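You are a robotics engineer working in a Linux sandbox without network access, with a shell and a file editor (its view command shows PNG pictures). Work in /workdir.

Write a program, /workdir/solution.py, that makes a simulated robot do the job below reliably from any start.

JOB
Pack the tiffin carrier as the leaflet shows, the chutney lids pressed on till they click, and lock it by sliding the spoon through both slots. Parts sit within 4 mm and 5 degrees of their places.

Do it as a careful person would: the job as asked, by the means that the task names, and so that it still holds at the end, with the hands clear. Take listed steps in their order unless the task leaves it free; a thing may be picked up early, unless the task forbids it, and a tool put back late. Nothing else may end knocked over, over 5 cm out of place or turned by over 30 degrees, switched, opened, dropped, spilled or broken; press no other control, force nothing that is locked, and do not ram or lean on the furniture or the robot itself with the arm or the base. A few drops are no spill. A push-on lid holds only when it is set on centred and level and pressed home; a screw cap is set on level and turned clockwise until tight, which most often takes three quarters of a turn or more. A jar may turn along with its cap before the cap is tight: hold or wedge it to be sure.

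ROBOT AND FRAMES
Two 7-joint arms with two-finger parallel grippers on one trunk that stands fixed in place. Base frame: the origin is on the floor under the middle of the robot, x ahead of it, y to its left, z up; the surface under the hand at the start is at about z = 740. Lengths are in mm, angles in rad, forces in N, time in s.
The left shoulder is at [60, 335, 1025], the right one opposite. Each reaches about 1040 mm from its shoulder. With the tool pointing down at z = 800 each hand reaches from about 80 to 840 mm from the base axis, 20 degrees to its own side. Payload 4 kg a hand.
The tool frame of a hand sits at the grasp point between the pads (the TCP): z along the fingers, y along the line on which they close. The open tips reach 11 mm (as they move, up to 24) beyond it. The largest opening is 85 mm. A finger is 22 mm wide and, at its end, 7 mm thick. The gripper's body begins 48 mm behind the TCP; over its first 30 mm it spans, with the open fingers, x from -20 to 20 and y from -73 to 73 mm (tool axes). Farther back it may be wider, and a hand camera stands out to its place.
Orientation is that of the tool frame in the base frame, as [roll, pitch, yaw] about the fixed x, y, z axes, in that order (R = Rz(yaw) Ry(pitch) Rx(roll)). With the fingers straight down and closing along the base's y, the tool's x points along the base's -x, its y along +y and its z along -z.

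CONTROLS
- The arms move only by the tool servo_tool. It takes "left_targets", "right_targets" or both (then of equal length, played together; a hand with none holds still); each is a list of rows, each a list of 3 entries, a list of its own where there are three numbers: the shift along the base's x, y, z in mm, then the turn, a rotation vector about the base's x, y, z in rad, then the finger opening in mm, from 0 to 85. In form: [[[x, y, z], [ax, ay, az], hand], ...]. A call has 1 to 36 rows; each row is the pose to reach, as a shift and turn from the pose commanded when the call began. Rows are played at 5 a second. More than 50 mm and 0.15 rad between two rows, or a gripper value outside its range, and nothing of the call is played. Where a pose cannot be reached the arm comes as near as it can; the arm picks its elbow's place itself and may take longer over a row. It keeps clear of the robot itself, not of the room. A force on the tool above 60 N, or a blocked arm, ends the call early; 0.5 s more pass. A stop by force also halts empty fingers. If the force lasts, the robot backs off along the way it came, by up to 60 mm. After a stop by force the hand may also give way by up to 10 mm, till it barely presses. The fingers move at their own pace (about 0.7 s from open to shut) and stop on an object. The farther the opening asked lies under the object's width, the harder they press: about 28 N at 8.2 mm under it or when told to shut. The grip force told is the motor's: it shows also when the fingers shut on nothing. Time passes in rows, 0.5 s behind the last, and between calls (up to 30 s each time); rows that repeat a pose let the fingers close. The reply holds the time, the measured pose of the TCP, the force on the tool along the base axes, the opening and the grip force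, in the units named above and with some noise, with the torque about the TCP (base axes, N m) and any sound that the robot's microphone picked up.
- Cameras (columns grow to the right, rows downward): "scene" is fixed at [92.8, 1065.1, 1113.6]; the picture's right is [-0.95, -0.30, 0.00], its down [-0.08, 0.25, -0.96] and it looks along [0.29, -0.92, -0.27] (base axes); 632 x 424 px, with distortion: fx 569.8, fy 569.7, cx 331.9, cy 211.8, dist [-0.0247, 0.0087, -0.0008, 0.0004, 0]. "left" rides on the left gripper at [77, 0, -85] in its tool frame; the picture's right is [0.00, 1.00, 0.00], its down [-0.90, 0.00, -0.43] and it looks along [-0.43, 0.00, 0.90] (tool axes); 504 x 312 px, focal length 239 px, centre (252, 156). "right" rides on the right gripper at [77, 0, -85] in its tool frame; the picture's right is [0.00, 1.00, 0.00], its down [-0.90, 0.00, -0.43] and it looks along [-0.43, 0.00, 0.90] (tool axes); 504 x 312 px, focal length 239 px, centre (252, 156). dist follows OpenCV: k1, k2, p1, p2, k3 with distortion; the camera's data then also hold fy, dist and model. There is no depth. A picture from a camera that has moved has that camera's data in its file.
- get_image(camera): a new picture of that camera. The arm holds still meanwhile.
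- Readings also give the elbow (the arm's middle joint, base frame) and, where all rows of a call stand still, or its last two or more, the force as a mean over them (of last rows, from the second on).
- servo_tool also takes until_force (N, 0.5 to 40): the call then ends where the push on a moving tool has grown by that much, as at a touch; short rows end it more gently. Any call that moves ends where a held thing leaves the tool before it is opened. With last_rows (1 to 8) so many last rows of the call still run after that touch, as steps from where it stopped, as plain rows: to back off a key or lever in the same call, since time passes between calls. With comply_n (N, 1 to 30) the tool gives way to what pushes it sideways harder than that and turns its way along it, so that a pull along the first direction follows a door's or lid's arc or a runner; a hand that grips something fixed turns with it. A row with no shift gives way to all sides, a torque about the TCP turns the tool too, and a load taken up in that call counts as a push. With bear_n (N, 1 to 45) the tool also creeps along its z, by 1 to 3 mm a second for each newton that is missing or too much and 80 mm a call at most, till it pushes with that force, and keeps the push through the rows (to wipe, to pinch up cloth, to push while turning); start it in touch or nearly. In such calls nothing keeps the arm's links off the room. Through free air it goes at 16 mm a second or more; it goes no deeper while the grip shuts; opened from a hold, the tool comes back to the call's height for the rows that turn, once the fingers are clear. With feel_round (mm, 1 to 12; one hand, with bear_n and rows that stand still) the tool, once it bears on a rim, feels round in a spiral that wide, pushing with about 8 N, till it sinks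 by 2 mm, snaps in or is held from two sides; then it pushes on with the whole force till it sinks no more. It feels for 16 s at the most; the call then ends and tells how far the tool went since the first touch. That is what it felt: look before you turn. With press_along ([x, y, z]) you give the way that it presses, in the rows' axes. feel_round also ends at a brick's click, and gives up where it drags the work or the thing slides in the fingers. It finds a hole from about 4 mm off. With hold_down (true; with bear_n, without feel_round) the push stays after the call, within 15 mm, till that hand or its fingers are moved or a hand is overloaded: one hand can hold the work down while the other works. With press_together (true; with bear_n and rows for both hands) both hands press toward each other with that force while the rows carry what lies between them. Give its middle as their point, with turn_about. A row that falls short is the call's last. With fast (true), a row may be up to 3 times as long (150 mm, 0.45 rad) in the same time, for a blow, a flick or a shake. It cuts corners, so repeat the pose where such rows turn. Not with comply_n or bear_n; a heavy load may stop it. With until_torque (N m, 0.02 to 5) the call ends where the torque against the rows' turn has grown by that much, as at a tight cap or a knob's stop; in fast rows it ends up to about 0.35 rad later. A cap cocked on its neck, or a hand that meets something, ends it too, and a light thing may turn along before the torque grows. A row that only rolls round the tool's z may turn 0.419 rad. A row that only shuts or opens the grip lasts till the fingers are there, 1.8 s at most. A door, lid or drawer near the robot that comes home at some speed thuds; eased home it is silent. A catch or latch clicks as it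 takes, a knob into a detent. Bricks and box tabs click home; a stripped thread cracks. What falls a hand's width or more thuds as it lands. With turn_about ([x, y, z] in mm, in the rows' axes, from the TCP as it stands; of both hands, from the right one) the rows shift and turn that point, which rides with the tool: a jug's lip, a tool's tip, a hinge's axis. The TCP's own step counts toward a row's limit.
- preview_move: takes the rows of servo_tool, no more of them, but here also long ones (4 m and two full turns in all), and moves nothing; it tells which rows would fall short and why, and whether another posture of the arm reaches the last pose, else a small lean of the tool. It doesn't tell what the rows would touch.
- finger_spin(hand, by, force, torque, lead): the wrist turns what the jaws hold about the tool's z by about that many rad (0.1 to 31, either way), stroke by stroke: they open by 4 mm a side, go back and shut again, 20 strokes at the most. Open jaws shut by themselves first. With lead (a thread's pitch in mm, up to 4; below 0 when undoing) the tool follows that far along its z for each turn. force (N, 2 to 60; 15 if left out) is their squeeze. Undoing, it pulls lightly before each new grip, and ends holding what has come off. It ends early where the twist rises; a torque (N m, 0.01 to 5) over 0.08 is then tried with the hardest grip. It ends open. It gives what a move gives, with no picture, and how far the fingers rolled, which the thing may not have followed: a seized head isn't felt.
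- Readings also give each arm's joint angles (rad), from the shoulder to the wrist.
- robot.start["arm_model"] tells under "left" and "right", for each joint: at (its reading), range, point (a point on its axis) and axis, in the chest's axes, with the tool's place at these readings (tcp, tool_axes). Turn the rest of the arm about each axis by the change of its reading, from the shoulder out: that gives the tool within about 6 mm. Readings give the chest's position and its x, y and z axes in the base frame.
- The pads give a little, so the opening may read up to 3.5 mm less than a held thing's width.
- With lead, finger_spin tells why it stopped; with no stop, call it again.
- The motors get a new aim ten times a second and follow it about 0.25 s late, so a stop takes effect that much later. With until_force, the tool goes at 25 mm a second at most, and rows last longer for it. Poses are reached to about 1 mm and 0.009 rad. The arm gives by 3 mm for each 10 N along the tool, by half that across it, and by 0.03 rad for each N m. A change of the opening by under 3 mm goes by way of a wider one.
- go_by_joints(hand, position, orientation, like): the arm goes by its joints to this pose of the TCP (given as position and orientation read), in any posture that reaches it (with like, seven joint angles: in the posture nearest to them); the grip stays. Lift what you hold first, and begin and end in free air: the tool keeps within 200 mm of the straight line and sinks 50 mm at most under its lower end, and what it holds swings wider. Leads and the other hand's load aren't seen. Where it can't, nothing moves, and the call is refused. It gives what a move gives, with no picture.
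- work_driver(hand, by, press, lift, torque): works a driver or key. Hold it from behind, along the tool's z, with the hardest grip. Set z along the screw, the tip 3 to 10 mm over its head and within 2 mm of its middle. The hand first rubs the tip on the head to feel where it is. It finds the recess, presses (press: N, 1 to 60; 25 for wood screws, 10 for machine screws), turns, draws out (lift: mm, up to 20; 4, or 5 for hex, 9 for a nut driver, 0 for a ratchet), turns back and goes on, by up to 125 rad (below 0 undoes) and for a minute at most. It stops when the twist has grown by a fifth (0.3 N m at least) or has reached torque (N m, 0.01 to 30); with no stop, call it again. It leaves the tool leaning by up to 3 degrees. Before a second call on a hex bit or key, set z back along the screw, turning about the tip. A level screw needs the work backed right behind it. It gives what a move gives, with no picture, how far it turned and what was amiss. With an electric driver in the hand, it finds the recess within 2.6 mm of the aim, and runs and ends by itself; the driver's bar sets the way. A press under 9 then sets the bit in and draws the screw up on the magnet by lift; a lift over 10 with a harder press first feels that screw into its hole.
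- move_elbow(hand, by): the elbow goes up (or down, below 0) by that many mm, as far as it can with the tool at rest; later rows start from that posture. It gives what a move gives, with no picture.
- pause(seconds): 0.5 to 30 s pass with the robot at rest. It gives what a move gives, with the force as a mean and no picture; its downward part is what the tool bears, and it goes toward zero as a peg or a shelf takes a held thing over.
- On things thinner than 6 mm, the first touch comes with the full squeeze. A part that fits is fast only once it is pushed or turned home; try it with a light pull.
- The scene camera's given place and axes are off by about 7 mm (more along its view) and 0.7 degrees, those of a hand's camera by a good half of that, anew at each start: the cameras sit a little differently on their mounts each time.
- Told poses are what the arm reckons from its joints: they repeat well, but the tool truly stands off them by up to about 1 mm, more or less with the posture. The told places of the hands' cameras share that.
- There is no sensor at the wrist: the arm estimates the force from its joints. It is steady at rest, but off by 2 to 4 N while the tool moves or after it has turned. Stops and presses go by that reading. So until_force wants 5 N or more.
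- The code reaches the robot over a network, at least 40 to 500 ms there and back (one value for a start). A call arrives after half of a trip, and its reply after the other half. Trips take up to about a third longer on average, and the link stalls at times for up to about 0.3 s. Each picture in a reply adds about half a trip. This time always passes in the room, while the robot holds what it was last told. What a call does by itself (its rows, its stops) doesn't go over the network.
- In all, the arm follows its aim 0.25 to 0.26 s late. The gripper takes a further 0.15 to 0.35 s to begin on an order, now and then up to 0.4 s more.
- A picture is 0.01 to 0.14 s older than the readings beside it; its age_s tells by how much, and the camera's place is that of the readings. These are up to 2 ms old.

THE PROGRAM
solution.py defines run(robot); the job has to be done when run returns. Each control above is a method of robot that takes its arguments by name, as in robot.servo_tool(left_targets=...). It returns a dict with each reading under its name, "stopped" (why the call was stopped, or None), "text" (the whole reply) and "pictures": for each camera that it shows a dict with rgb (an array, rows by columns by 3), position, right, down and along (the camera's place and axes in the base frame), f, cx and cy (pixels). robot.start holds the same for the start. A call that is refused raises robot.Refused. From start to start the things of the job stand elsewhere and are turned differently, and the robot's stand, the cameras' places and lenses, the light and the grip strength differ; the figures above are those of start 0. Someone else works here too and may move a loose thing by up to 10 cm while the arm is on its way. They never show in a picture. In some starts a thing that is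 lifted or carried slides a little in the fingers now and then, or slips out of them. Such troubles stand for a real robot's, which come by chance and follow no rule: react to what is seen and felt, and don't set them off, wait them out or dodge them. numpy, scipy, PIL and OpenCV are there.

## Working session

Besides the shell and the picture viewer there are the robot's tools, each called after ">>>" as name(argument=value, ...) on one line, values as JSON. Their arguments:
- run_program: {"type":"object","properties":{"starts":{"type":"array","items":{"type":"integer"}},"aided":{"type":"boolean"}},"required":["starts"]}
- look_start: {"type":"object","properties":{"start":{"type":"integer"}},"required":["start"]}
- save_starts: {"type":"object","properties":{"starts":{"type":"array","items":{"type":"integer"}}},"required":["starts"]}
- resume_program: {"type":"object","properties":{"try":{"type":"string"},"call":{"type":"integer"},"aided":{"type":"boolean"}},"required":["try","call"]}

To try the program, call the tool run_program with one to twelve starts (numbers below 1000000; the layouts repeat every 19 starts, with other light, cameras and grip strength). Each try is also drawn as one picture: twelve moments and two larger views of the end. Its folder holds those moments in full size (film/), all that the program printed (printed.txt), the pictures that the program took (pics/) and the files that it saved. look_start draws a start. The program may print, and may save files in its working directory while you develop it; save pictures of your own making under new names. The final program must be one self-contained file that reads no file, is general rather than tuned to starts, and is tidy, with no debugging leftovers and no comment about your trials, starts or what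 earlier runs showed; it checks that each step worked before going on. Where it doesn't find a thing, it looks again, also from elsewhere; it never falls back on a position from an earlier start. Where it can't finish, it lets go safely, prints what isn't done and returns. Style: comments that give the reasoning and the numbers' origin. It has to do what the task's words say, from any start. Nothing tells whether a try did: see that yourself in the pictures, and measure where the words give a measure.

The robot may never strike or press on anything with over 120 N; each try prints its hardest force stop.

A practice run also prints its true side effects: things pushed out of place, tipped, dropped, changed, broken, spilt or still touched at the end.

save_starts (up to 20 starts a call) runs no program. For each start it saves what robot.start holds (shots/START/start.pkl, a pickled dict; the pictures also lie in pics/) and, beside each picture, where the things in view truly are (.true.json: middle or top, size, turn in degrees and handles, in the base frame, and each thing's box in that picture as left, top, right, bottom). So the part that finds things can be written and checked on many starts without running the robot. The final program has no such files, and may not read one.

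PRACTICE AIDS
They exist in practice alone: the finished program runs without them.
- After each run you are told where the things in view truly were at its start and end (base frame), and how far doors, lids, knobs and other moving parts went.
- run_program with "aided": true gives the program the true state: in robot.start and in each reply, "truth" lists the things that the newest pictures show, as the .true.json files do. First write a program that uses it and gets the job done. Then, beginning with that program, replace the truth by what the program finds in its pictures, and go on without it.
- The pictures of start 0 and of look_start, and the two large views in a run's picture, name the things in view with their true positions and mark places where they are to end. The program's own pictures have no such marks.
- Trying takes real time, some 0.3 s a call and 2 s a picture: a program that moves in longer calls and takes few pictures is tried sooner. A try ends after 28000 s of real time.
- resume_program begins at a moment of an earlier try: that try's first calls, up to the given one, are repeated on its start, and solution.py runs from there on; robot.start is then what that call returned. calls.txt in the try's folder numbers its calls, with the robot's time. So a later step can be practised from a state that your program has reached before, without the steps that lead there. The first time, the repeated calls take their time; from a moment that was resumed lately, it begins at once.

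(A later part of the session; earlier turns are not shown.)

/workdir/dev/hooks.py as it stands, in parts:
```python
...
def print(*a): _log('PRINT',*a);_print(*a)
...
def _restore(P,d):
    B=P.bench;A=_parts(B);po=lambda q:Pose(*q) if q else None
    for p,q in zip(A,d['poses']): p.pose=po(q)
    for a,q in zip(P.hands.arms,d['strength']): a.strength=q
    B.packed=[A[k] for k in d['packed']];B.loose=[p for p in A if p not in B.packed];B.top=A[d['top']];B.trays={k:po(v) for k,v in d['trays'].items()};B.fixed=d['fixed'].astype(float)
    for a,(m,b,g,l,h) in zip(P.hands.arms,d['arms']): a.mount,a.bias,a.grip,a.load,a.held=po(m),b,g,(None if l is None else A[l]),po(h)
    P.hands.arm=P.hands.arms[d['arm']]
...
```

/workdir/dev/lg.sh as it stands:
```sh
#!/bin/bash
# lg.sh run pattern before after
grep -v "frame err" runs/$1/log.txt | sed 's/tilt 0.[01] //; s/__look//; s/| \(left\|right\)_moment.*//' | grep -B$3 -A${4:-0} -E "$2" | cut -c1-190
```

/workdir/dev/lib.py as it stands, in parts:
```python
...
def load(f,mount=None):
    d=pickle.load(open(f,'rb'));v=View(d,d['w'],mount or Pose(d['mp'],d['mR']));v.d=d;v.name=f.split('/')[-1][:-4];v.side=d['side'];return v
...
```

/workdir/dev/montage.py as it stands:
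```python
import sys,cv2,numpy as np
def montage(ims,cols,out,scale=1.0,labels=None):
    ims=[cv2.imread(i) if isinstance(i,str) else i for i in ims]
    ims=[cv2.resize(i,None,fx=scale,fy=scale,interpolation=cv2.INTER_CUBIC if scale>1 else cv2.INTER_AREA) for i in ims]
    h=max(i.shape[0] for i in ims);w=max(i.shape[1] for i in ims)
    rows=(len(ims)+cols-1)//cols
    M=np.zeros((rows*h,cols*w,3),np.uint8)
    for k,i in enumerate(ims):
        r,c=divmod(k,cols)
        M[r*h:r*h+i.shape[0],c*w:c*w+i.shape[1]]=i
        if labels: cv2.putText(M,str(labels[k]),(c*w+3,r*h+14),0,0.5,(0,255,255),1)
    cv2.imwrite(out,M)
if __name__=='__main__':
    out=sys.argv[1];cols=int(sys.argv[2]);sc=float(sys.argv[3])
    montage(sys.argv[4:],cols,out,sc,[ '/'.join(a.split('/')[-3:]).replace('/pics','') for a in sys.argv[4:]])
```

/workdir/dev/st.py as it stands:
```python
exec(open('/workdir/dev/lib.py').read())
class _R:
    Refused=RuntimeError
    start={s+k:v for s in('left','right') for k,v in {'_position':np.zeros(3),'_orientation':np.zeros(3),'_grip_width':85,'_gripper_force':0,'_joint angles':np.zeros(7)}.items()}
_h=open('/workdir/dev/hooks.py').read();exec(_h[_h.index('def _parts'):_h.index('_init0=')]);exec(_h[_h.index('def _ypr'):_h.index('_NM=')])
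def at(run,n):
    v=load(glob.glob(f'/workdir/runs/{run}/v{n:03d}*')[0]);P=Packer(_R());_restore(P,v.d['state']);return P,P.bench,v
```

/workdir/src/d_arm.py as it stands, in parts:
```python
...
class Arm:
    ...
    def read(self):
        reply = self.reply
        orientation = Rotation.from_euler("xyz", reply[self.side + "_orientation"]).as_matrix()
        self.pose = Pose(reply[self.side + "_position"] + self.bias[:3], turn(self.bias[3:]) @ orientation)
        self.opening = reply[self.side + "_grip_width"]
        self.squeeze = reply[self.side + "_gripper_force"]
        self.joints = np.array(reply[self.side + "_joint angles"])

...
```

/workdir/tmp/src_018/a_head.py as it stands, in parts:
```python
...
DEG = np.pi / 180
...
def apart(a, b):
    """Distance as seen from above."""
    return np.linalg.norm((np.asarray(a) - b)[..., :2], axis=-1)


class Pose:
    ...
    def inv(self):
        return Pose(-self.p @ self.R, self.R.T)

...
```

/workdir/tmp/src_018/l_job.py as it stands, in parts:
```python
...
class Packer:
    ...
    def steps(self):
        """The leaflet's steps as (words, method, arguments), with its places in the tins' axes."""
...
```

>>> run_program(starts=[68,69,70,71,72,73,74,75,76,77,78,79])

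```text
start 68: the program ran to its end; ended at 1885 s after 1015 calls; force stops 0; side effects: none; picture: runs/018_start68/film.png
truly, at the start (base frame, mm): tiffin frame middle [411.0, 108.0, 845.0], turned -80.0 degrees; red-banded tin middle [456.0, 308.0, 772.0], turned -93.0 degrees; yellow-banded tin middle [316.0, 487.0, 772.0], turned -93.0 degrees; green-banded tin middle [306.0, 317.0, 772.0], turned -93.0 degrees; fried pakoda middle [252.0, 132.0, 752.0], turned -67.0 degrees; fried pakoda middle [529.0, 45.0, 752.0], turned 1.0 degrees; fried pakoda middle [577.0, -147.0, 752.0], turned 95.0 degrees; fried pakoda middle [289.0, -193.0, 756.0], turned 174.0 degrees; fried pakoda middle [353.0, -93.0, 756.0], turned 178.0 degrees; fried pakoda middle [287.0, -63.0, 756.0], turned -7.0 degrees; hard-boiled egg middle [567.0, -216.0, 760.0], turned 168.0 degrees; hard-boiled egg middle [367.0, -242.0, 764.0], turned -90.0 degrees; mint chutney pot middle [552.0, -350.0, 756.0], turned 148.0 degrees; tomato chutney pot middle [425.0, -63.0, 760.0], turned -113.0 degrees; tiffin lid middle [465.0, 478.0, 755.0], turned -93.0 degrees; locking spoon middle [501.0, -143.0, 757.0], turned -90.0 degrees
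truly, at the end (base frame, mm): tiffin frame middle [411.0, 108.0, 845.0], turned -80.0 degrees; red-banded tin middle [411.0, 107.0, 774.0], turned -80.0 degrees; yellow-banded tin middle [412.0, 108.0, 826.0], turned -80.0 degrees; green-banded tin middle [412.0, 110.0, 878.0], turned -80.0 degrees; tiffin lid middle [412.0, 108.0, 913.0], turned -80.0 degrees; locking spoon middle [415.0, 88.0, 925.0], turned -80.0 degrees; folded yellow t-shirt middle [433.0, -609.0, 770.0], turned -89.0 degrees; folded yellow t-shirt middle [437.0, -605.0, 750.0], turned -91.0 degrees; red tray middle [386.0, 398.0, 746.0], turned -93.0 degrees
the pakoda is not where it was
sim 1884.7 real 4157 pics 157

start 69: the program ran to its end; ended at 1556 s after 864 calls; force stops 0; side effects: none; picture: runs/018_start69/film.png
truly, at the start (base frame, mm): tiffin frame middle [401.0, 154.0, 845.0], turned 0.0 degrees; red-banded tin middle [524.0, 370.0, 772.0], turned -90.0 degrees; yellow-banded tin middle [374.0, 540.0, 772.0], turned -90.0 degrees; green-banded tin middle [374.0, 370.0, 772.0], turned -90.0 degrees; fried pakoda middle [294.0, 210.0, 752.0], turned -78.0 degrees; fried pakoda middle [549.0, 132.0, 752.0], turned 106.0 degrees; fried pakoda middle [284.0, -245.0, 752.0], turned 102.0 degrees; fried pakoda middle [378.0, -45.0, 756.0], turned 138.0 degrees; fried pakoda middle [562.0, 213.0, 752.0], turned 22.0 degrees; fried pakoda middle [270.0, -169.0, 752.0], turned -11.0 degrees; hard-boiled egg middle [727.0, -189.0, 760.0], turned 81.0 degrees; hard-boiled egg middle [275.0, -58.0, 760.0], turned -40.0 degrees; mint chutney pot middle [466.0, -30.0, 760.0], turned -173.0 degrees; tomato chutney pot middle [392.0, -311.0, 756.0],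 turned -22.0 degrees; tiffin lid middle [524.0, 540.0, 755.0], turned -90.0 degrees; locking spoon middle [551.0, -94.0, 757.0], turned -90.0 degrees
truly, at the end (base frame, mm): tiffin frame middle [401.0, 154.0, 845.0], turned 0.0 degrees; red-banded tin middle [402.0, 155.0, 774.0], turned -180.0 degrees; yellow-banded tin middle [401.0, 155.0, 826.0], turned 179.0 degrees; green-banded tin middle [401.0, 153.0, 878.0], turned -180.0 degrees; tiffin lid middle [401.0, 154.0, 913.0], turned 179.0 degrees; locking spoon middle [382.0, 155.0, 925.0], turned 180.0 degrees; folded yellow t-shirt middle [483.0, -559.0, 770.0], turned -89.0 degrees; folded yellow t-shirt middle [487.0, -555.0, 750.0], turned -91.0 degrees; red tray middle [449.0, 455.0, 746.0], turned -90.0 degrees
the red pot is not where it was
sim 1556.4 real 3152 pics 140

start 70: the program ran to its end; ended at 1827 s after 955 calls; force stops 0; side effects: none; picture: runs/018_start70/film.png
truly, at the start (base frame, mm): tiffin frame middle [412.0, 180.0, 845.0], turned -91.0 degrees; red-banded tin middle [514.0, 372.0, 772.0], turned -88.0 degrees; yellow-banded tin middle [358.0, 536.0, 772.0], turned -88.0 degrees; green-banded tin middle [365.0, 367.0, 772.0], turned -88.0 degrees; fried pakoda middle [575.0, 154.0, 752.0], turned 171.0 degrees; fried pakoda middle [392.0, 24.0, 756.0], turned -19.0 degrees; fried pakoda middle [465.0, -198.0, 756.0], turned 46.0 degrees; fried pakoda middle [384.0, -356.0, 752.0], turned -35.0 degrees; fried pakoda middle [294.0, 103.0, 752.0], turned -136.0 degrees; fried pakoda middle [679.0, -182.0, 752.0], turned -161.0 degrees; hard-boiled egg middle [456.0, 31.0, 764.0], turned 99.0 degrees; hard-boiled egg middle [620.0, -296.0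, 760.0], turned 17.0 degrees; mint chutney pot middle [273.0, -5.0, 756.0], turned 28.0 degrees; tomato chutney pot middle [392.0, -136.0, 760.0], turned 70.0 degrees; tiffin lid middle [508.0, 542.0, 755.0], turned -88.0 degrees; locking spoon middle [551.0, -94.0, 757.0], turned -90.0 degrees
truly, at the end (base frame, mm): tiffin frame middle [411.0, 179.0, 845.0], turned -90.0 degrees; red-banded tin middle [410.0, 178.0, 774.0], turned -89.0 degrees; yellow-banded tin middle [412.0, 179.0, 826.0], turned -89.0 degrees; green-banded tin middle [412.0, 179.0, 878.0], turned -89.0 degrees; tiffin lid middle [411.0, 179.0, 913.0], turned -89.0 degrees; locking spoon middle [410.0, 160.0, 925.0], turned -90.0 degrees; folded yellow t-shirt middle [483.0, -559.0, 770.0], turned -89.0 degrees; folded yellow t-shirt middle [487.0, -555.0, 750.0], turned -91.0 degrees; red tray middle [436.0, 454.0, 746.0], turned -88.0 degrees
the red tin slipped out of the fingers
sim 1827.4 real 3996 pics 146

start 71: the program ran to its end; ended at 1714 s after 806 calls; force stops 0; side effects: none; picture: runs/018_start71/film.png
truly, at the start (base frame, mm): tiffin frame middle [455.0, 217.0, 845.0], turned -87.0 degrees; red-banded tin middle [497.0, 411.0, 772.0], turned -90.0 degrees; yellow-banded tin middle [347.0, 580.0, 772.0], turned -90.0 degrees; green-banded tin middle [347.0, 410.0, 772.0], turned -90.0 degrees; fried pakoda middle [567.0, 269.0, 752.0], turned -87.0 degrees; fried pakoda middle [443.0, -263.0, 752.0], turned 173.0 degrees; fried pakoda middle [272.0, 30.0, 752.0], turned -140.0 degrees; fried pakoda middle [625.0, -105.0, 752.0], turned -100.0 degrees; fried pakoda middle [403.0, 7.0, 756.0], turned 178.0 degrees; fried pakoda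 middle [401.0, -142.0, 756.0], turned 102.0 degrees; hard-boiled egg middle [345.0, -142.0, 764.0], turned -90.0 degrees; hard-boiled egg middle [351.0, -258.0, 760.0], turned 130.0 degrees; mint chutney pot middle [317.0, 165.0, 756.0], turned 129.0 degrees; tomato chutney pot middle [407.0, -70.0, 760.0], turned 65.0 degrees; tiffin lid middle [497.0, 581.0, 755.0], turned -90.0 degrees; locking spoon middle [551.0, -43.0, 757.0], turned -90.0 degrees
truly, at the end (base frame, mm): tiffin frame middle [455.0, 217.0, 845.0], turned -87.0 degrees; red-banded tin middle [456.0, 215.0, 774.0], turned -87.0 degrees; yellow-banded tin middle [347.0, 580.0, 772.0], turned -90.0 degrees; green-banded tin middle [347.0, 410.0, 772.0], turned -90.0 degrees; fried pakoda middle [434.0, 252.0, 764.0], turned 121.0 degrees; fried pakoda middle [480.0, 180.0, 764.0], turned 124.0 degrees; fried pakoda middle [204.0, 22.0, 58.0], turned -129.0 degrees; fried pakoda middle [476.0, 255.0, 764.0], turned -123.0 degrees; fried pakoda middle [499.0, 219.0, 764.0], turned -176.0 degrees; fried pakoda middle [436.0, 173.0, 764.0], turned 57.0 degrees; hard-boiled egg middle [345.0, -142.0, 764.0], turned -90.0 degrees; hard-boiled egg middle [351.0, -258.0, 760.0], turned 130.0 degrees; mint chutney pot middle [317.0, 165.0, 756.0], turned 129.0 degrees; tomato chutney pot middle [407.0, -70.0, 760.0], turned 65.0 degrees; tiffin lid middle [497.0, 581.0, 755.0], turned -90.0 degrees; locking spoon middle [551.0, -43.0, 757.0], turned -90.0 degrees
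the fingers did not close on the pakoda
the pakoda is not where it was
the pakoda slipped out of the fingers
no pakoda is to be seen
no pakoda is to be seen
no pakoda is to be seen
no pakoda is to be seen
no pakoda is to be seen
no pakoda is to be seen
Not done: pakodas in it, yellow tin on it, eggs in it, green tin on it, chutney pots in it, lid on the green pot, lid on the red pot, tiffin lid on top, spoon through the slots, spoon pushed home
sim 1714.0 real 3961 pics 128

start 72: the program ran to its end; ended at 2251 s after 1161 calls; force stops 0; side effects: none; picture: runs/018_start72/film.png
truly, at the start (base frame, mm): tiffin frame middle [527.0, 162.0, 845.0], turned -87.0 degrees; red-banded tin middle [574.0, 370.0, 772.0], turned -90.0 degrees; yellow-banded tin middle [424.0, 540.0, 772.0], turned -90.0 degrees; green-banded tin middle [424.0, 370.0, 772.0], turned -90.0 degrees; fried pakoda middle [366.0, 221.0, 752.0], turned -2.0 degrees; fried pakoda middle [331.0, -188.0, 752.0], turned 117.0 degrees; fried pakoda middle [469.0, -203.0, 756.0], turned 46.0 degrees; fried pakoda middle [737.0, -181.0, 752.0], turned 125.0 degrees; fried pakoda middle [453.0, -43.0, 756.0], turned 178.0 degrees; fried pakoda middle [351.0, -308.0, 752.0], turned -145.0 degrees; hard-boiled egg middle [384.0, 21.0, 764.0], turned -146.0 degrees; hard-boiled egg middle [539.0, -311.0, 760.0], turned 13.0 degrees; mint chutney pot middle [339.0, 104.0, 756.0], turned 14.0 degrees; tomato chutney pot middle [485.0, 28.0, 760.0], turned 23.0 degrees; tiffin lid middle [574.0, 540.0, 755.0], turned -90.0 degrees; locking spoon middle [601.0, -93.0, 757.0], turned -90.0 degrees
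truly, at the end (base frame, mm): tiffin frame middle [527.0, 162.0, 845.0], turned -87.0 degrees; red-banded tin middle [527.0, 161.0, 774.0], turned -86.0 degrees; yellow-banded tin middle [527.0, 161.0, 826.0], turned -87.0 degrees; green-banded tin middle [525.0, 162.0, 878.0], turned -87.0 degrees; tiffin lid middle [526.0, 162.0, 913.0], turned -86.0 degrees; locking spoon middle [527.0, 143.0, 925.0], turned -87.0 degrees; folded yellow t-shirt middle [533.0, -559.0, 770.0], turned -89.0 degrees; red tray middle [499.0, 455.0, 746.0], turned -90.0 degrees; folded yellow t-shirt middle [537.0, -555.0, 750.0], turned -91.0 degrees
the pakoda is not where it was
the pakoda slipped out of the fingers
sim 2251.2 real 5047 pics 171

start 73: the program ran to its end; ended at 1895 s after 983 calls; force stops 0; side effects: none; picture: runs/018_start73/film.png
truly, at the start (base frame, mm): tiffin frame middle [357.0, 70.0, 845.0], turned 78.0 degrees; red-banded tin middle [474.0, 270.0, 772.0], turned -90.0 degrees; yellow-banded tin middle [324.0, 440.0, 772.0], turned -90.0 degrees; green-banded tin middle [324.0, 270.0, 772.0], turned -90.0 degrees; fried pakoda middle [226.0, 65.0, 752.0], turned 173.0 degrees; fried pakoda middle [232.0, 5.0, 752.0], turned -25.0 degrees; fried pakoda middle [589.0, -215.0, 752.0], turned -44.0 degrees; fried pakoda middle [500.0, 129.0, 752.0], turned -122.0 degrees; fried pakoda middle [378.0, -393.0, 752.0], turned 125.0 degrees; fried pakoda middle [469.0, -406.0, 752.0], turned 10.0 degrees; hard-boiled egg middle [254.0, -390.0, 760.0], turned -152.0 degrees; hard-boiled egg middle [366.0, -102.0, 764.0], turned 158.0 degrees; mint chutney pot middle [437.0, -85.0, 760.0], turned -90.0 degrees; tomato chutney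 pot middle [360.0, -174.0, 760.0], turned 115.0 degrees; tiffin lid middle [474.0, 440.0, 755.0], turned -90.0 degrees; locking spoon middle [501.0, -193.0, 757.0], turned -90.0 degrees
truly, at the end (base frame, mm): tiffin frame middle [357.0, 70.0, 845.0], turned 75.0 degrees; red-banded tin middle [358.0, 71.0, 774.0], turned -104.0 degrees; yellow-banded tin middle [356.0, 70.0, 826.0], turned -104.0 degrees; green-banded tin middle [357.0, 69.0, 878.0], turned -105.0 degrees; tiffin lid middle [358.0, 70.0, 913.0], turned -104.0 degrees; locking spoon middle [352.0, 51.0, 925.0], turned -104.0 degrees; folded yellow t-shirt middle [434.0, -659.0, 770.0], turned -89.0 degrees; folded yellow t-shirt middle [437.0, -655.0, 750.0], turned -91.0 degrees; red tray middle [399.0, 355.0, 746.0], turned -90.0 degrees
the egg slipped out of the fingers
sim 1895.0 real 4030 pics 149

start 74: the program ran to its end; ended at 2047 s after 956 calls; force stops 0; side effects: none; picture: runs/018_start74/film.png
truly, at the start (base frame, mm): tiffin frame middle [480.0, 153.0, 845.0], turned -85.0 degrees; red-banded tin middle [524.0, 374.0, 772.0], turned -89.0 degrees; yellow-banded tin middle [373.0, 543.0, 772.0], turned -89.0 degrees; green-banded tin middle [374.0, 373.0, 772.0], turned -89.0 degrees; fried pakoda middle [347.0, 157.0, 752.0], turned -153.0 degrees; fried pakoda middle [460.0, 27.0, 756.0], turned -132.0 degrees; fried pakoda middle [261.0, 73.0, 752.0], turned -49.0 degrees; fried pakoda middle [392.0, -131.0, 756.0], turned 142.0 degrees; fried pakoda middle [403.0, -43.0, 756.0], turned 178.0 degrees; fried pakoda middle [608.0, -64.0, 752.0], turned 96.0 degrees; hard-boiled egg middle [314.0, -310.0, 760.0], turned 134.0 degrees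; hard-boiled egg middle [488.0, -295.0, 760.0], turned 40.0 degrees; mint chutney pot middle [403.0, -292.0, 756.0], turned -139.0 degrees; tomato chutney pot middle [331.0, 233.0, 756.0], turned 143.0 degrees; tiffin lid middle [523.0, 544.0, 755.0], turned -89.0 degrees; locking spoon middle [551.0, -94.0, 757.0], turned -90.0 degrees
truly, at the end (base frame, mm): tiffin frame middle [480.0, 154.0, 845.0], turned -83.0 degrees; red-banded tin middle [481.0, 154.0, 774.0], turned -83.0 degrees; yellow-banded tin middle [481.0, 155.0, 826.0], turned -82.0 degrees; green-banded tin middle [481.0, 153.0, 878.0], turned -82.0 degrees; tiffin lid middle [481.0, 154.0, 913.0], turned -83.0 degrees; locking spoon middle [483.0, 134.0, 925.0], turned -83.0 degrees; folded yellow t-shirt middle [483.0, -559.0, 770.0], turned -89.0 degrees; folded yellow t-shirt middle [487.0, -555.0, 750.0], turned -91.0 degrees; red tray middle [448.0, 459.0, 746.0], turned -89.0 degrees
the pakoda slipped out of the fingers
sim 2047.2 real 4429 pics 151

start 75: the program ran to its end; ended at 1616 s after 868 calls; force stops 0; side effects: none; picture: runs/018_start75/film.png
truly, at the start (base frame, mm): tiffin frame middle [490.0, 54.0, 845.0], turned -93.0 degrees; red-banded tin middle [568.0, 270.0, 772.0], turned -89.0 degrees; yellow-banded tin middle [416.0, 438.0, 772.0], turned -89.0 degrees; green-banded tin middle [418.0, 268.0, 772.0], turned -89.0 degrees; fried pakoda middle [378.0, 99.0, 752.0], turned -177.0 degrees; fried pakoda middle [314.0, -268.0, 752.0], turned 87.0 degrees; fried pakoda middle [631.0, -442.0, 752.0], turned -139.0 degrees; fried pakoda middle [370.0, 13.0, 752.0], turned 19.0 degrees; fried pakoda middle [453.0, -143.0, 756.0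], turned 178.0 degrees; fried pakoda middle [633.0, 2.0, 752.0], turned 39.0 degrees; hard-boiled egg middle [473.0, -301.0, 764.0], turned 101.0 degrees; hard-boiled egg middle [464.0, -465.0, 760.0], turned 150.0 degrees; mint chutney pot middle [471.0, -209.0, 760.0], turned 158.0 degrees; tomato chutney pot middle [670.0, -190.0, 756.0], turned 89.0 degrees; tiffin lid middle [566.0, 440.0, 755.0], turned -89.0 degrees; locking spoon middle [601.0, -193.0, 757.0], turned -90.0 degrees
truly, at the end (base frame, mm): tiffin frame middle [490.0, 54.0, 845.0], turned -93.0 degrees; red-banded tin middle [491.0, 53.0, 774.0], turned -92.0 degrees; yellow-banded tin middle [490.0, 54.0, 826.0], turned -93.0 degrees; green-banded tin middle [490.0, 56.0, 878.0], turned -94.0 degrees; tiffin lid middle [490.0, 54.0, 913.0], turned -93.0 degrees; locking spoon middle [489.0, 35.0, 925.0], turned -92.0 degrees; folded yellow t-shirt middle [534.0, -659.0, 770.0], turned -89.0 degrees; folded yellow t-shirt middle [537.0, -655.0, 750.0], turned -91.0 degrees; red tray middle [492.0, 354.0, 746.0], turned -89.0 degrees
the pakoda slipped out of the fingers
sim 1616.1 real 3532 pics 140

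start 76: the program ran to its end; ended at 2357 s after 1295 calls; force stops 0; side effects: none; picture: runs/018_start76/film.png
truly, at the start (base frame, mm): tiffin frame middle [383.0, 121.0, 845.0], turned 9.0 degrees; red-banded tin middle [474.0, 320.0, 772.0], turned -90.0 degrees; yellow-banded tin middle [324.0, 490.0, 772.0], turned -90.0 degrees; green-banded tin middle [324.0, 320.0, 772.0], turned -90.0 degrees; fried pakoda middle [249.0, 191.0, 752.0], turned -59.0 degrees; fried pakoda middle [220.0, -120.0, 752.0], turned 81.0 degrees; fried pakoda middle [570.0, -154.0, 752.0], turned -3.0 degrees; fried pakoda middle [313.0, -73.0, 756.0], turned 120.0 degrees; fried pakoda middle [257.0, 86.0, 752.0], turned 91.0 degrees; fried pakoda middle [271.0, -16.0, 756.0], turned -101.0 degrees; hard-boiled egg middle [526.0, -372.0, 760.0], turned 33.0 degrees; hard-boiled egg middle [247.0, -362.0, 760.0], turned -73.0 degrees; mint chutney pot middle [433.0, -24.0, 760.0], turned -147.0 degrees; tomato chutney pot middle [437.0, -107.0, 760.0], turned -90.0 degrees; tiffin lid middle [474.0, 490.0, 755.0], turned -90.0 degrees; locking spoon middle [501.0, -143.0, 757.0], turned -90.0 degrees
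truly, at the end (base frame, mm): tiffin frame middle [385.0, 120.0, 845.0], turned 12.0 degrees; red-banded tin middle [386.0, 121.0, 774.0], turned -168.0 degrees; yellow-banded tin middle [385.0, 120.0, 826.0], turned -167.0 degrees; green-banded tin middle [385.0, 120.0, 878.0], turned -167.0 degrees; tiffin lid middle [384.0, 119.0, 913.0], turned -169.0 degrees; locking spoon middle [366.0, 116.0, 925.0], turned -168.0 degrees; folded yellow t-shirt middle [433.0, -609.0, 770.0], turned -89.0 degrees; folded yellow t-shirt middle [437.0, -605.0, 750.0], turned -91.0 degrees; red tray middle [399.0, 405.0, 746.0], turned -90.0 degrees
the pakoda slipped out of the fingers
the yellow tin has shifted in the fingers
the right arm has wound itself up
the tiffin lid slipped out of the fingers
sim 2356.6 real 5149 pics 191

start 77: the program ran to its end; ended at 1730 s after 893 calls; force stops 0; side effects: none; picture: runs/018_start77/film.png
truly, at the start (base frame, mm): tiffin frame middle [488.0, 157.0, 845.0], turned -94.0 degrees; red-banded tin middle [524.0, 370.0, 772.0], turned -90.0 degrees; yellow-banded tin middle [374.0, 540.0, 772.0], turned -90.0 degrees; green-banded tin middle [374.0, 370.0, 772.0], turned -90.0 degrees; fried pakoda middle [341.0, 17.0, 756.0], turned -90.0 degrees; fried pakoda middle [400.0, -297.0, 752.0], turned 21.0 degrees; fried pakoda middle [277.0, 68.0, 752.0], turned 155.0 degrees; fried pakoda middle [369.0, -135.0, 756.0], turned -8.0 degrees; fried pakoda middle [312.0, 133.0, 752.0], turned 143.0 degrees; fried pakoda middle [274.0, -111.0, 752.0], turned -172.0 degrees; hard-boiled egg middle [416.0, -60.0, 764.0], turned -61.0 degrees; hard-boiled egg middle [667.0, -259.0, 760.0], turned 170.0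 degrees; mint chutney pot middle [613.0, -131.0, 756.0], turned -123.0 degrees; tomato chutney pot middle [419.0, 17.0, 760.0], turned 115.0 degrees; tiffin lid middle [524.0, 540.0, 755.0], turned -90.0 degrees; locking spoon middle [551.0, -93.0, 757.0], turned -90.0 degrees
truly, at the end (base frame, mm): tiffin frame middle [488.0, 157.0, 845.0], turned -94.0 degrees; red-banded tin middle [488.0, 158.0, 774.0], turned -95.0 degrees; yellow-banded tin middle [489.0, 157.0, 826.0], turned -94.0 degrees; green-banded tin middle [489.0, 156.0, 878.0], turned -94.0 degrees; tiffin lid middle [487.0, 157.0, 913.0], turned -94.0 degrees; locking spoon middle [486.0, 137.0, 925.0], turned -95.0 degrees; folded yellow t-shirt middle [483.0, -559.0, 770.0], turned -89.0 degrees; folded yellow t-shirt middle [487.0, -555.0, 750.0], turned -91.0 degrees; red tray middle [449.0, 455.0, 746.0], turned -90.0 degrees
sim 1729.9 real 3609 pics 137

start 78: the program ran to its end; ended at 1720 s after 985 calls; force stops 0; side effects: none; picture: runs/018_start78/film.png
truly, at the start (base frame, mm): tiffin frame middle [459.0, 270.0, 845.0], turned -90.0 degrees; red-banded tin middle [505.0, 463.0, 772.0], turned -89.0 degrees; yellow-banded tin middle [352.0, 631.0, 772.0], turned -89.0 degrees; green-banded tin middle [355.0, 461.0, 772.0], turned -89.0 degrees; fried pakoda middle [251.0, 144.0, 752.0], turned -54.0 degrees; fried pakoda middle [305.0, -199.0, 752.0], turned 94.0 degrees; fried pakoda middle [572.0, 281.0, 752.0], turned 157.0 degrees; fried pakoda middle [322.0, 324.0, 752.0], turned 113.0 degrees; fried pakoda middle [403.0, 57.0, 756.0], turned 178.0 degrees; fried pakoda middle [349.0, 7.0, 756.0], turned 155.0 degrees; hard-boiled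 egg middle [574.0, -172.0, 760.0], turned -166.0 degrees; hard-boiled egg middle [480.0, 43.0, 764.0], turned -137.0 degrees; mint chutney pot middle [273.0, 31.0, 756.0], turned -116.0 degrees; tomato chutney pot middle [308.0, 242.0, 756.0], turned 20.0 degrees; tiffin lid middle [502.0, 633.0, 755.0], turned -89.0 degrees; locking spoon middle [551.0, 6.0, 757.0], turned -90.0 degrees
truly, at the end (base frame, mm): tiffin frame middle [459.0, 270.0, 845.0], turned -90.0 degrees; red-banded tin middle [460.0, 269.0, 774.0], turned -90.0 degrees; yellow-banded tin middle [459.0, 271.0, 826.0], turned -90.0 degrees; green-banded tin middle [459.0, 271.0, 878.0], turned -90.0 degrees; tiffin lid middle [460.0, 270.0, 913.0], turned -90.0 degrees; locking spoon middle [458.0, 251.0, 925.0], turned -90.0 degrees; folded yellow t-shirt middle [483.0, -459.0, 770.0], turned -89.0 degrees; red tray middle [429.0, 547.0, 746.0], turned -89.0 degrees; folded yellow t-shirt middle [487.0, -455.0, 750.0], turned -91.0 degrees
the pakoda is not where it was
the pakoda slipped out of the fingers
sim 1720.1 real 3838 pics 157

start 79: the program ran to its end; ended at 2146 s after 1095 calls; force stops 0; side effects: none; picture: runs/018_start79/film.png
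truly, at the start (base frame, mm): tiffin frame middle [513.0, 226.0, 845.0], turned -101.0 degrees; red-banded tin middle [574.0, 420.0, 772.0], turned -90.0 degrees; yellow-banded tin middle [424.0, 590.0, 772.0], turned -90.0 degrees; green-banded tin middle [424.0, 420.0, 772.0], turned -90.0 degrees; fried pakoda middle [370.0, 259.0, 752.0], turned 160.0 degrees; fried pakoda middle [321.0, -115.0, 752.0], turned -12.0 degrees; fried pakoda middle [328.0, 52.0, 752.0], turned 143.0 degrees; fried pakoda middle [657.0, -38.0, 752.0], turned 22.0 degrees; fried pakoda middle [453.0, 7.0, 756.0], turned 178.0 degrees; fried pakoda middle [457.0, 78.0, 756.0], turned 155.0 degrees; hard-boiled egg middle [573.0, -263.0, 760.0], turned -128.0 degrees; hard-boiled egg middle [401.0, -135.0, 764.0], turned -102.0 degrees; mint chutney pot middle [368.0, 167.0, 756.0], turned 130.0 degrees; tomato chutney pot middle [537.0, -7.0, 760.0], turned -90.0 degrees; tiffin lid middle [574.0, 590.0, 755.0], turned -90.0 degrees; locking spoon middle [601.0, -44.0, 757.0], turned -90.0 degrees
truly, at the end (base frame, mm): tiffin frame middle [513.0, 226.0, 845.0], turned -101.0 degrees; red-banded tin middle [513.0, 226.0, 774.0], turned -101.0 degrees; yellow-banded tin middle [514.0, 226.0, 826.0], turned -101.0 degrees; green-banded tin middle [513.0, 225.0, 878.0], turned -101.0 degrees; tiffin lid middle [513.0, 226.0, 913.0], turned -101.0 degrees; locking spoon middle [509.0, 208.0, 925.0], turned -101.0 degrees; folded yellow t-shirt middle [533.0, -509.0, 770.0], turned -89.0 degrees; red tray middle [499.0, 505.0, 746.0], turned -90.0 degrees; folded yellow t-shirt middle [537.0, -505.0, 750.0], turned -91.0 degrees
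the pakoda slipped out of the fingers
sim 2146.2 real 4512 pics 162
```

```bash
cd /workdir; dev/lg.sh 018_start71 "PRINT the" 9 1 | head -70
```

```text
394s c191   sight pakoda 0.77 [403.9   7.3 744. ] yaw 178.2 moved [0.3 0.1 0. ] [-0.   0.   0.6] 
394s c191 INSPECTED pakoda 
394s c191 PLAN pakoda left direct 24.2 [ -5 -22   0] goal [432.4 253.1 762.7] [ 5.4 -0.1 30.9] room 12.0 0.0s real 969
400s c194   grip 46.0 -> 46.5 0.0 F [-1.0, -0.2, 1.1]
404s c197 look v035_l_hover [398.4   8.3 825.4] [173 -22   0] w 46.5 q3 0.3
404s c197   sight pakoda 0.73 [403.8   7.4 744. ] yaw 178.3 moved [-0.1  0.1  0. ] [-0. -0.  0.] 
408s c198   feel_to left 1.0 [-0.3 -0.8 -0.5] z 774.4 F [0.3, -0.1, -0.2]
409s c199   grip 23.6 -> 23.2 0.0 F [0.6, 0.0, -0.4]
411s c200   grip 20.5 -> 20.4 0.0 F [0.6, 0.2, -0.4]
411s c200 PRINT the fingers did not close on the pakoda
424s c208 look v036_l_overview [ 467.1  154.9 1070.2] [180 -26   0] w 85.1 q3 0.2
--
674s c322 INSPECTED pakoda 
674s c322 PLAN pakoda left direct 32.2 [180 -22   0] goal [438.2 178.4 762.7] [-5.4 -0.1 30.9] room 2.7 5.0s real 1555
684s c324   grip 0.0 -> 0.0 21.8 F [-1.1, 2.6, 1.3]
687s c327 look v053_l_hover [292.3  32.8 837.5] [-140    0    0] w 0.0 q3 -0.4
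690s c328   feel_to left 0.6 [-0.5  0.2  0. ] z 789.6 F [1.6, 0.4, 0.6]
709s c338 SOUND heard thud
709s c338 DRAGGED [-28.   0.   0.] [-140    0    0]
716s c344 look v054_l_look_at [221.7   6.5 870.9] [-135  -26    0] w 85.1 q3 -0.3
716s c344   sight pakoda 0.04 [235.   39.3 740. ] yaw -28.2 moved [-9.8  9.3 -0. ] [ -0.   -0.  105.8] 
716s c344 PRINT the pakoda is not where it was
724s c349 ELBOW [-0.1  0.2 -0.6  1.6  0.1  1.4 -1. ]
--
853s c407   sight pakoda 0.80 [ 418.8 -138.4  744. ] yaw 104.1 moved [-1.6 -1.   0. ] [-0.   0.   0.9] 
853s c407 INSPECTED pakoda 
853s c407 PLAN pakoda left direct 40.0 [  0 -22   0] goal [436.9 178.6 759.7] [ 5.4 -0.2 33.9] room 1.7 8.1s real 2010
873s c411   grip 34.0 -> 34.4 0.0 F [1.0, -0.8, -0.2]
875s c414 look v065_l_hover [ 417.9 -132.   827.4] [104 -23   0] w 34.4 q3 -0.4
875s c414   sight pakoda 0.77 [ 420.2 -137.3  744.1] yaw 103.6 moved [1.4 1.1 0. ] [-0.  -0.  -0.6] 
879s c415   feel_to left 0.6 [-0.4 -0.4 -0.1] z 777.9 F [1.1, 0.3, -1.1]
880s c416   grip 23.6 -> 28.0 9.4 F [0.8, 0.2, -0.8]
882s c417 STOP stopped in row 7 (left hand): the held thing left the tool; the commanded pose is now the measured one
882s c417 PRINT the pakoda slipped out of the fingers
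896s c425 look v066_l_overview [ 441.7  129.8 1069.7] [-180  -26    0] w 85.1 q3 -0.2
```

```bash
cd /workdir && for s in 72 74 75 76 78 79; do echo == $s; dev/lg.sh 018_start$s "pakoda slipped" 7 0 | cut -c1-170; done
```

```text
== 72
949s c442 ELBOW [ 0.8  1.1 -0.3  0.8  0.3  1.3  2.1]
951s c443   grip 35.1 -> 35.2 0.0 F [0.9, 0.2, -0.8]
953s c446 look v064_l_hover [ 467.7 -193.8  824.9] [1 0 0] w 35.2 q3 -0.3
953s c446   sight pakoda 0.78 [ 464.7 -195.   744. ] yaw 45.5 moved [-2.8 -1.5  0. ] [ 0.  -0.  -0.7] 
957s c447   feel_to left 0.6 [ 0.4 -0.2  0.4] z 775.5 F [0.5, -0.3, 0.6]
958s c448   grip 26.2 -> 28.3 9.4 F [-0.7, 0.7, 3.2]
960s c449 STOP stopped in row 4 (left hand): the held thing left the tool; the commanded pose is now the measured one
960s c449 PRINT the pakoda slipped out of the fingers
== 74
252s c100 ELBOW [ 0.5  0.9 -0.6  0.9  0.1  1.7  2.3]
254s c101   grip 46.0 -> 46.3 0.1 F [-1.3, 1.7, -3.0]
259s c104 look v023_l_hover [413.6 -43.5 823.5] [ -6 -22   0] w 46.3 q3 -0.3
259s c104   sight pakoda 0.76 [404.4 -42.9 744. ] yaw 176.6 moved [ 0.1 -0.1 -0. ] [ 0.  -0.   2.7] 
263s c105   feel_to left 0.6 [-0.2  0.5  0.1] z 773.4 F [0.6, 0.0, 0.9]
264s c106   grip 25.3 -> 27.2 4.7 F [0.0, 0.4, 0.7]
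269s c108 STOP stopped in row 9 (left hand): the held thing left the tool; the commanded pose is now the measured one
269s c108 PRINT the pakoda slipped out of the fingers
== 75
343s c160 ELBOW [-0.6  0.8 -0.4  1.5 -0.1  0.7  1.3]
344s c161   grip 46.0 -> 46.2 0.0 F [-1.5, -6.0, -1.7]
347s c164 look v030_r_hover [ 624.5 -449.2  819.4] [-136  -23    0] w 46.2 q3 -0.4
347s c164   sight pakoda 0.75 [ 630.8 -442.8  740. ] yaw -137.9 moved [-0.4  0.2  0. ] [-0.  0. -2.] 
350s c165   feel_to left 0.6 [ 0.5  0.2 -0. ] z 769.4 F [-0.2, -2.5, -0.3]
352s c166   grip 23.3 -> 28.1 11.0 F [0.1, -2.5, -0.2]
355s c167 STOP stopped in row 7 (right hand): the held thing left the tool; the commanded pose is now the measured one
355s c167 PRINT the pakoda slipped out of the fingers
== 76
469s c235   grip 36.0 -> 35.5 0.2 F [1.0, 1.6, 0.4]
472s c238 look v039_l_hover [ 218.1 -112.5  824.7] [ 80 -23   0] w 35.5 q3 -0.2
472s c238   sight pakoda 0.77 [ 218.3 -119.5  744. ] yaw 82.4 moved [-0.  -1.4  0. ] [-0.  -0.  -2.4] 
475s c239   feel_to left 0.5 [ 0.3 -0.4  0. ] z 774.9 F [1.7, 0.0, -1.6]
476s c240   grip 26.0 -> 26.6 2.9 F [0.8, -0.3, 1.2]
478s c241   grip 22.9 -> 25.9 14.3 F [0.7, -0.6, 1.4]
479s c242 STOP stopped in row 4 (left hand): the held thing left the tool; the commanded pose is now the measured one
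479s c242 PRINT the pakoda slipped out of the fingers
== 78
633s c324   held pakoda 0.40 moved [0.9 0.9 0. ] 
633s c324   sight red tin 0.46 [458.  270.1 746. ] yaw -90.5 moved [-0.5  0.3 -0. ] [-0.   0.  -0.2] 
633s c324   frame 
639s c328 look v056_l_check_load [501.1 272.5 841.2] [180   0   0] w 28.0 q3 0.2
639s c328   held pakoda 0.33 moved [-0.3 -0.1  0. ] 
639s c328   sight red tin 0.34 [457.5 270.1 746. ] yaw -90.4 moved [-0.4 -0.  -0. ] [ 0. -0.  0.] 
639s c328   frame 
643s c330 PRINT the pakoda slipped out of the fingers
== 79
652s c300   sight red tin 0.20 [513.  226.3 745.4] yaw -101.1 moved [-0.2 -1.4 -0.6] [-0.  -0.  -0.2] 
652s c300   frame 
658s c304 look v048_l_check_load [492.2 197.4 844.2] [ 49 -22   0] w 28.5 q3 -0.4
658s c304   held pakoda 0.33 moved [-0.   0.  -1.3] 
658s c304   sight red tin 0.25 [513.5 227.9 745.8] yaw -101.1 moved [ 0.5  1.6 -0.2] [-0. -0.  0.] 
658s c304   frame 
664s c306 STOP stopped in row 12 (left hand): the held thing left the tool; the commanded pose is now the measured one
664s c306 PRINT the pakoda slipped out of the fingers
```

```bash
cd /workdir && cat dev/lib.py && cat > dev/t61.py <<'E'
# own estimates of the final placements, and a sheet of the last look into each tin
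exec(open('/workdir/dev/st.py').read())
for run in sorted(glob.glob('/workdir/runs/'+sys.argv[1])):
    fs=sorted(glob.glob(run+'/v*.pkl'));d=pickle.load(open(fs[-1],'rb'));P=Packer(_R());_restore(P,d['state']);B=P.bench;out=[]
    S=[s for s in P.steps() if s[1]==P.fill]
    for tin,(_,_,berths) in zip(B.tins.values(),S):
        for b in berths:
            c=[(tin.pose@q).inv@p.pose for q in b.places for p in b.parts if p in B.packed]
            if c:
                m=min(c,key=lambda m:apart(m.p,0)+abs(m.yaw));out.append(f"{apart(m.p,0):.1f}"+(f"/{m.yaw/DEG:.0f}" if b.parts[0].turns==1 else ''))
    log=open(run+'/log.txt').read()
    print(run[-7:],*out,'nudges',log.count('NUDGED pak'),log.count('NUDGED egg'),log.count('NUDGED')-log.count('NUDGED pak')-log.count('NUDGED egg'),'stood',log.count('STOOD'),'snaps',log.count('heard snap')+log.count('heard click'),'thuds',log.count('SOUND heard thud'))
E
python dev/t61.py '018*'
```

```text
import glob,pickle,sys,time,os
DBG={};PADW=3
for _f in sorted(glob.glob('/workdir/src/[a-y]_*.py')): exec(compile(open(_f).read(),_f,'exec'))
np.set_printoptions(precision=2,suppress=True,linewidth=200)
sys.path.insert(0,'/workdir/dev')
from montage import montage
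def load(f,mount=None):
    d=pickle.load(open(f,'rb'));v=View(d,d['w'],mount or Pose(d['mp'],d['mR']));v.d=d;v.name=f.split('/')[-1][:-4];v.side=d['side'];return v
def loadall(pat): return [load(f) for f in sorted(glob.glob(pat))]
def overlay(v,sets,scale=3,box=None,gamma=1):
    im=cv2.resize(v.rgb[...,::-1],None,fx=scale,fy=scale,interpolation=cv2.INTER_CUBIC).clip(0,255)
    im=(255*(im/255)**gamma).astype(np.uint8).copy()
    cols=[(0,0,255),(0,255,0),(255,0,255),(0,255,255),(255,255,0),(255,0,0)]
    allp=[]
    for k,P in enumerate(sets):
        P=np.asarray(P,float)
        if P.ndim==3: P=P[:,0]
        uv=v.project(P) if P.shape[-1]==3 else P
        allp.append(uv.reshape(-1,2))
        for u in uv.reshape(-1,2):
            if abs(u).max()<3000: cv2.circle(im,tuple((((u+.5)*scale-.5)*16).astype(int).tolist()),12,cols[k%6],-1,cv2.LINE_AA,4)
    if isinstance(box,str):
        a=np.concatenate(allp);lo=np.clip(a.min(0)-15,0,[490,300]);hi=np.clip(a.max(0)+15,lo+10,[504,312]);box=[*lo,*hi]
    if box is not None: b=(np.array(box)*scale).astype(int);im=im[b[1]:b[3],b[0]:b[2]]
    return im
def tiles(ims,cols,out,size=400,labels=None):
    o=[]
    w,h=(size,size) if np.isscalar(size) else size
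    for k,im in enumerate(ims):
        s=min(w/im.shape[1],h/im.shape[0]);r=cv2.resize(im,None,fx=s,fy=s,interpolation=cv2.INTER_AREA if s<1 else cv2.INTER_CUBIC)[:h,:w]
        t=np.zeros((h,w,3),np.uint8);t[:r.shape[0],:r.shape[1]]=r
        if labels: cv2.putText(t,str(labels[k]),(2,12),0,.42,(0,255,255))
        o.append(t)
    while len(o)%cols:o.append(o[0]*0)
    cv2.imwrite(out,np.vstack([np.hstack(o[i:i+cols]) for i in range(0,len(o),cols)]))

def survey(s):
    C=pickle.load(open('/workdir/dev/cal7.pkl','rb'))
    return [load(f,Pose(*C[s,f.split('/')[-1][5]])) for f in sorted(glob.glob(f'/workdir/runs/007_start{s}/v*.pkl'))]
def truth(s):
    T=[]
    for v in survey(s)[::-1]:
        for t in v.d['truth']:
            if not any(u['name']==t['name'] and apart(np.array(u['centre']),t['centre'])<15 for u in T): T.append(t)
    return T
def ortho(v,P,ra,rb,res,step=10,gamma=1,A=X,B=Y):
    a,b=np.meshgrid(np.arange(ra[0],ra[1]+1e-6,res),np.arange(rb[0],rb[1]+1e-6,res))
    im=sample(v.rgb,v.project(P@(a[...,None]*A+b[...,None]*B)),cv2.INTER_CUBIC)[...,::-1].clip(0,255)
    im=(255*(im/255)**gamma).astype(np.uint8).copy()
    if not step: return im
    ov=im.copy()
    xs=np.arange(np.ceil(ra[0]/step)*step,ra[1],step);ys=np.arange(np.ceil(rb[0]/step)*step,rb[1],step)
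    for x in xs: u=int(round((x-ra[0])/res));cv2.line(ov,(u,0),(u,9999),(0,255,255),1)
    for y in ys: u=int(round((y-rb[0])/res));cv2.line(ov,(0,u),(9999,u),(0,255,255),1)
    im=cv2.addWeighted(im,.75,ov,.25,0)
    for x in xs: cv2.putText(im,'%g'%x,(int((x-ra[0])/res)+1,10),0,.33,(0,0,255))
    for y in ys: cv2.putText(im,'%g'%y,(0,int((y-rb[0])/res)-1),0,.33,(0,0,255))
    return im
def old(n,h='r',r=3):
    d=pickle.load(open(f'/workdir/runs/00{r}_start0/{n}.pkl','rb'));C=pickle.load(open('/workdir/dev/cal7.pkl','rb'))
    v=View(d,d['w'],Pose(*C[0,h]));v.d=d;return v
start68 0.5/3 1.3/6 0.9/-0 1.0/3 1.8/1 2.1/0 1.2/-1 1.5/1 3.2 2.1 nudges 2 3 3 stood 0 snaps 2 thuds 0
start69 0.6/-18 1.1/1 0.4/-3 1.6/3 1.5/5 1.2/3 0.6/-1 1.1/1 1.6 1.6 nudges 2 1 0 stood 0 snaps 2 thuds 0
start70 0.6/3 1.1/5 0.6/4 1.2/-3 1.6/-2 1.1/6 1.6/-2 0.5/-1 0.3 0.4 nudges 5 1 0 stood 0 snaps 2 thuds 0
start71 0.5/2 1.2/-12 0.6/0 3.5/-8 1.4/-4 43.6/-60 nudges 6 0 0 stood 0 snaps 0 thuds 1
start72 0.4/2 0.9/-2 0.6/-5 0.7/-5 1.2/0 1.2/3 1.1/1 0.6/-0 2.7 0.6 nudges 3 1 3 stood 0 snaps 2 thuds 0
start73 0.1/0 0.7/-1 1.0/-9 1.0/-0 0.4/5 1.0/2 0.4/2 0.8/-1 1.5 1.8 nudges 5 1 1 stood 0 snaps 2 thuds 0
start74 1.4/2 0.9/-12 1.4/2 1.8/2 1.0/-2 2.1/-9 0.1/2 0.5/-1 0.4 1.2 nudges 0 2 3 stood 0 snaps 2 thuds 0
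start75 0.8/5 0.5/1 0.6/-1 1.5/4 0.8/-3 1.3/1 1.0/1 2.0/1 0.3 2.0 nudges 2 1 1 stood 0 snaps 2 thuds 0
start76 0.9/-4 3.0/1 0.8/6 0.9/4 1.4/8 0.4/3 2.1/-2 1.5/-0 1.5 0.3 nudges 9 1 1 stood 0 snaps 2 thuds 0
start77 0.9/4 0.7/-0 0.8/-1 1.7/1 0.3/-1 1.3/2 1.0/3 0.5/-0 1.6 1.3 nudges 3 0 3 stood 0 snaps 2 thuds 0
start78 1.1/4 0.6/2 0.4/1 1.9/-5 1.1/10 1.4/2 0.4/-1 0.4/-1 0.6 0.8 nudges 4 2 0 stood 0 snaps 2 thuds 0
start79 0.4/-2 1.3/5 0.4/-3 1.1/0 0.2/7 0.9/-4 1.4/0 1.7/-1 1.0 0.2 nudges 9 1 2 stood 0 snaps 2 thuds 0
```

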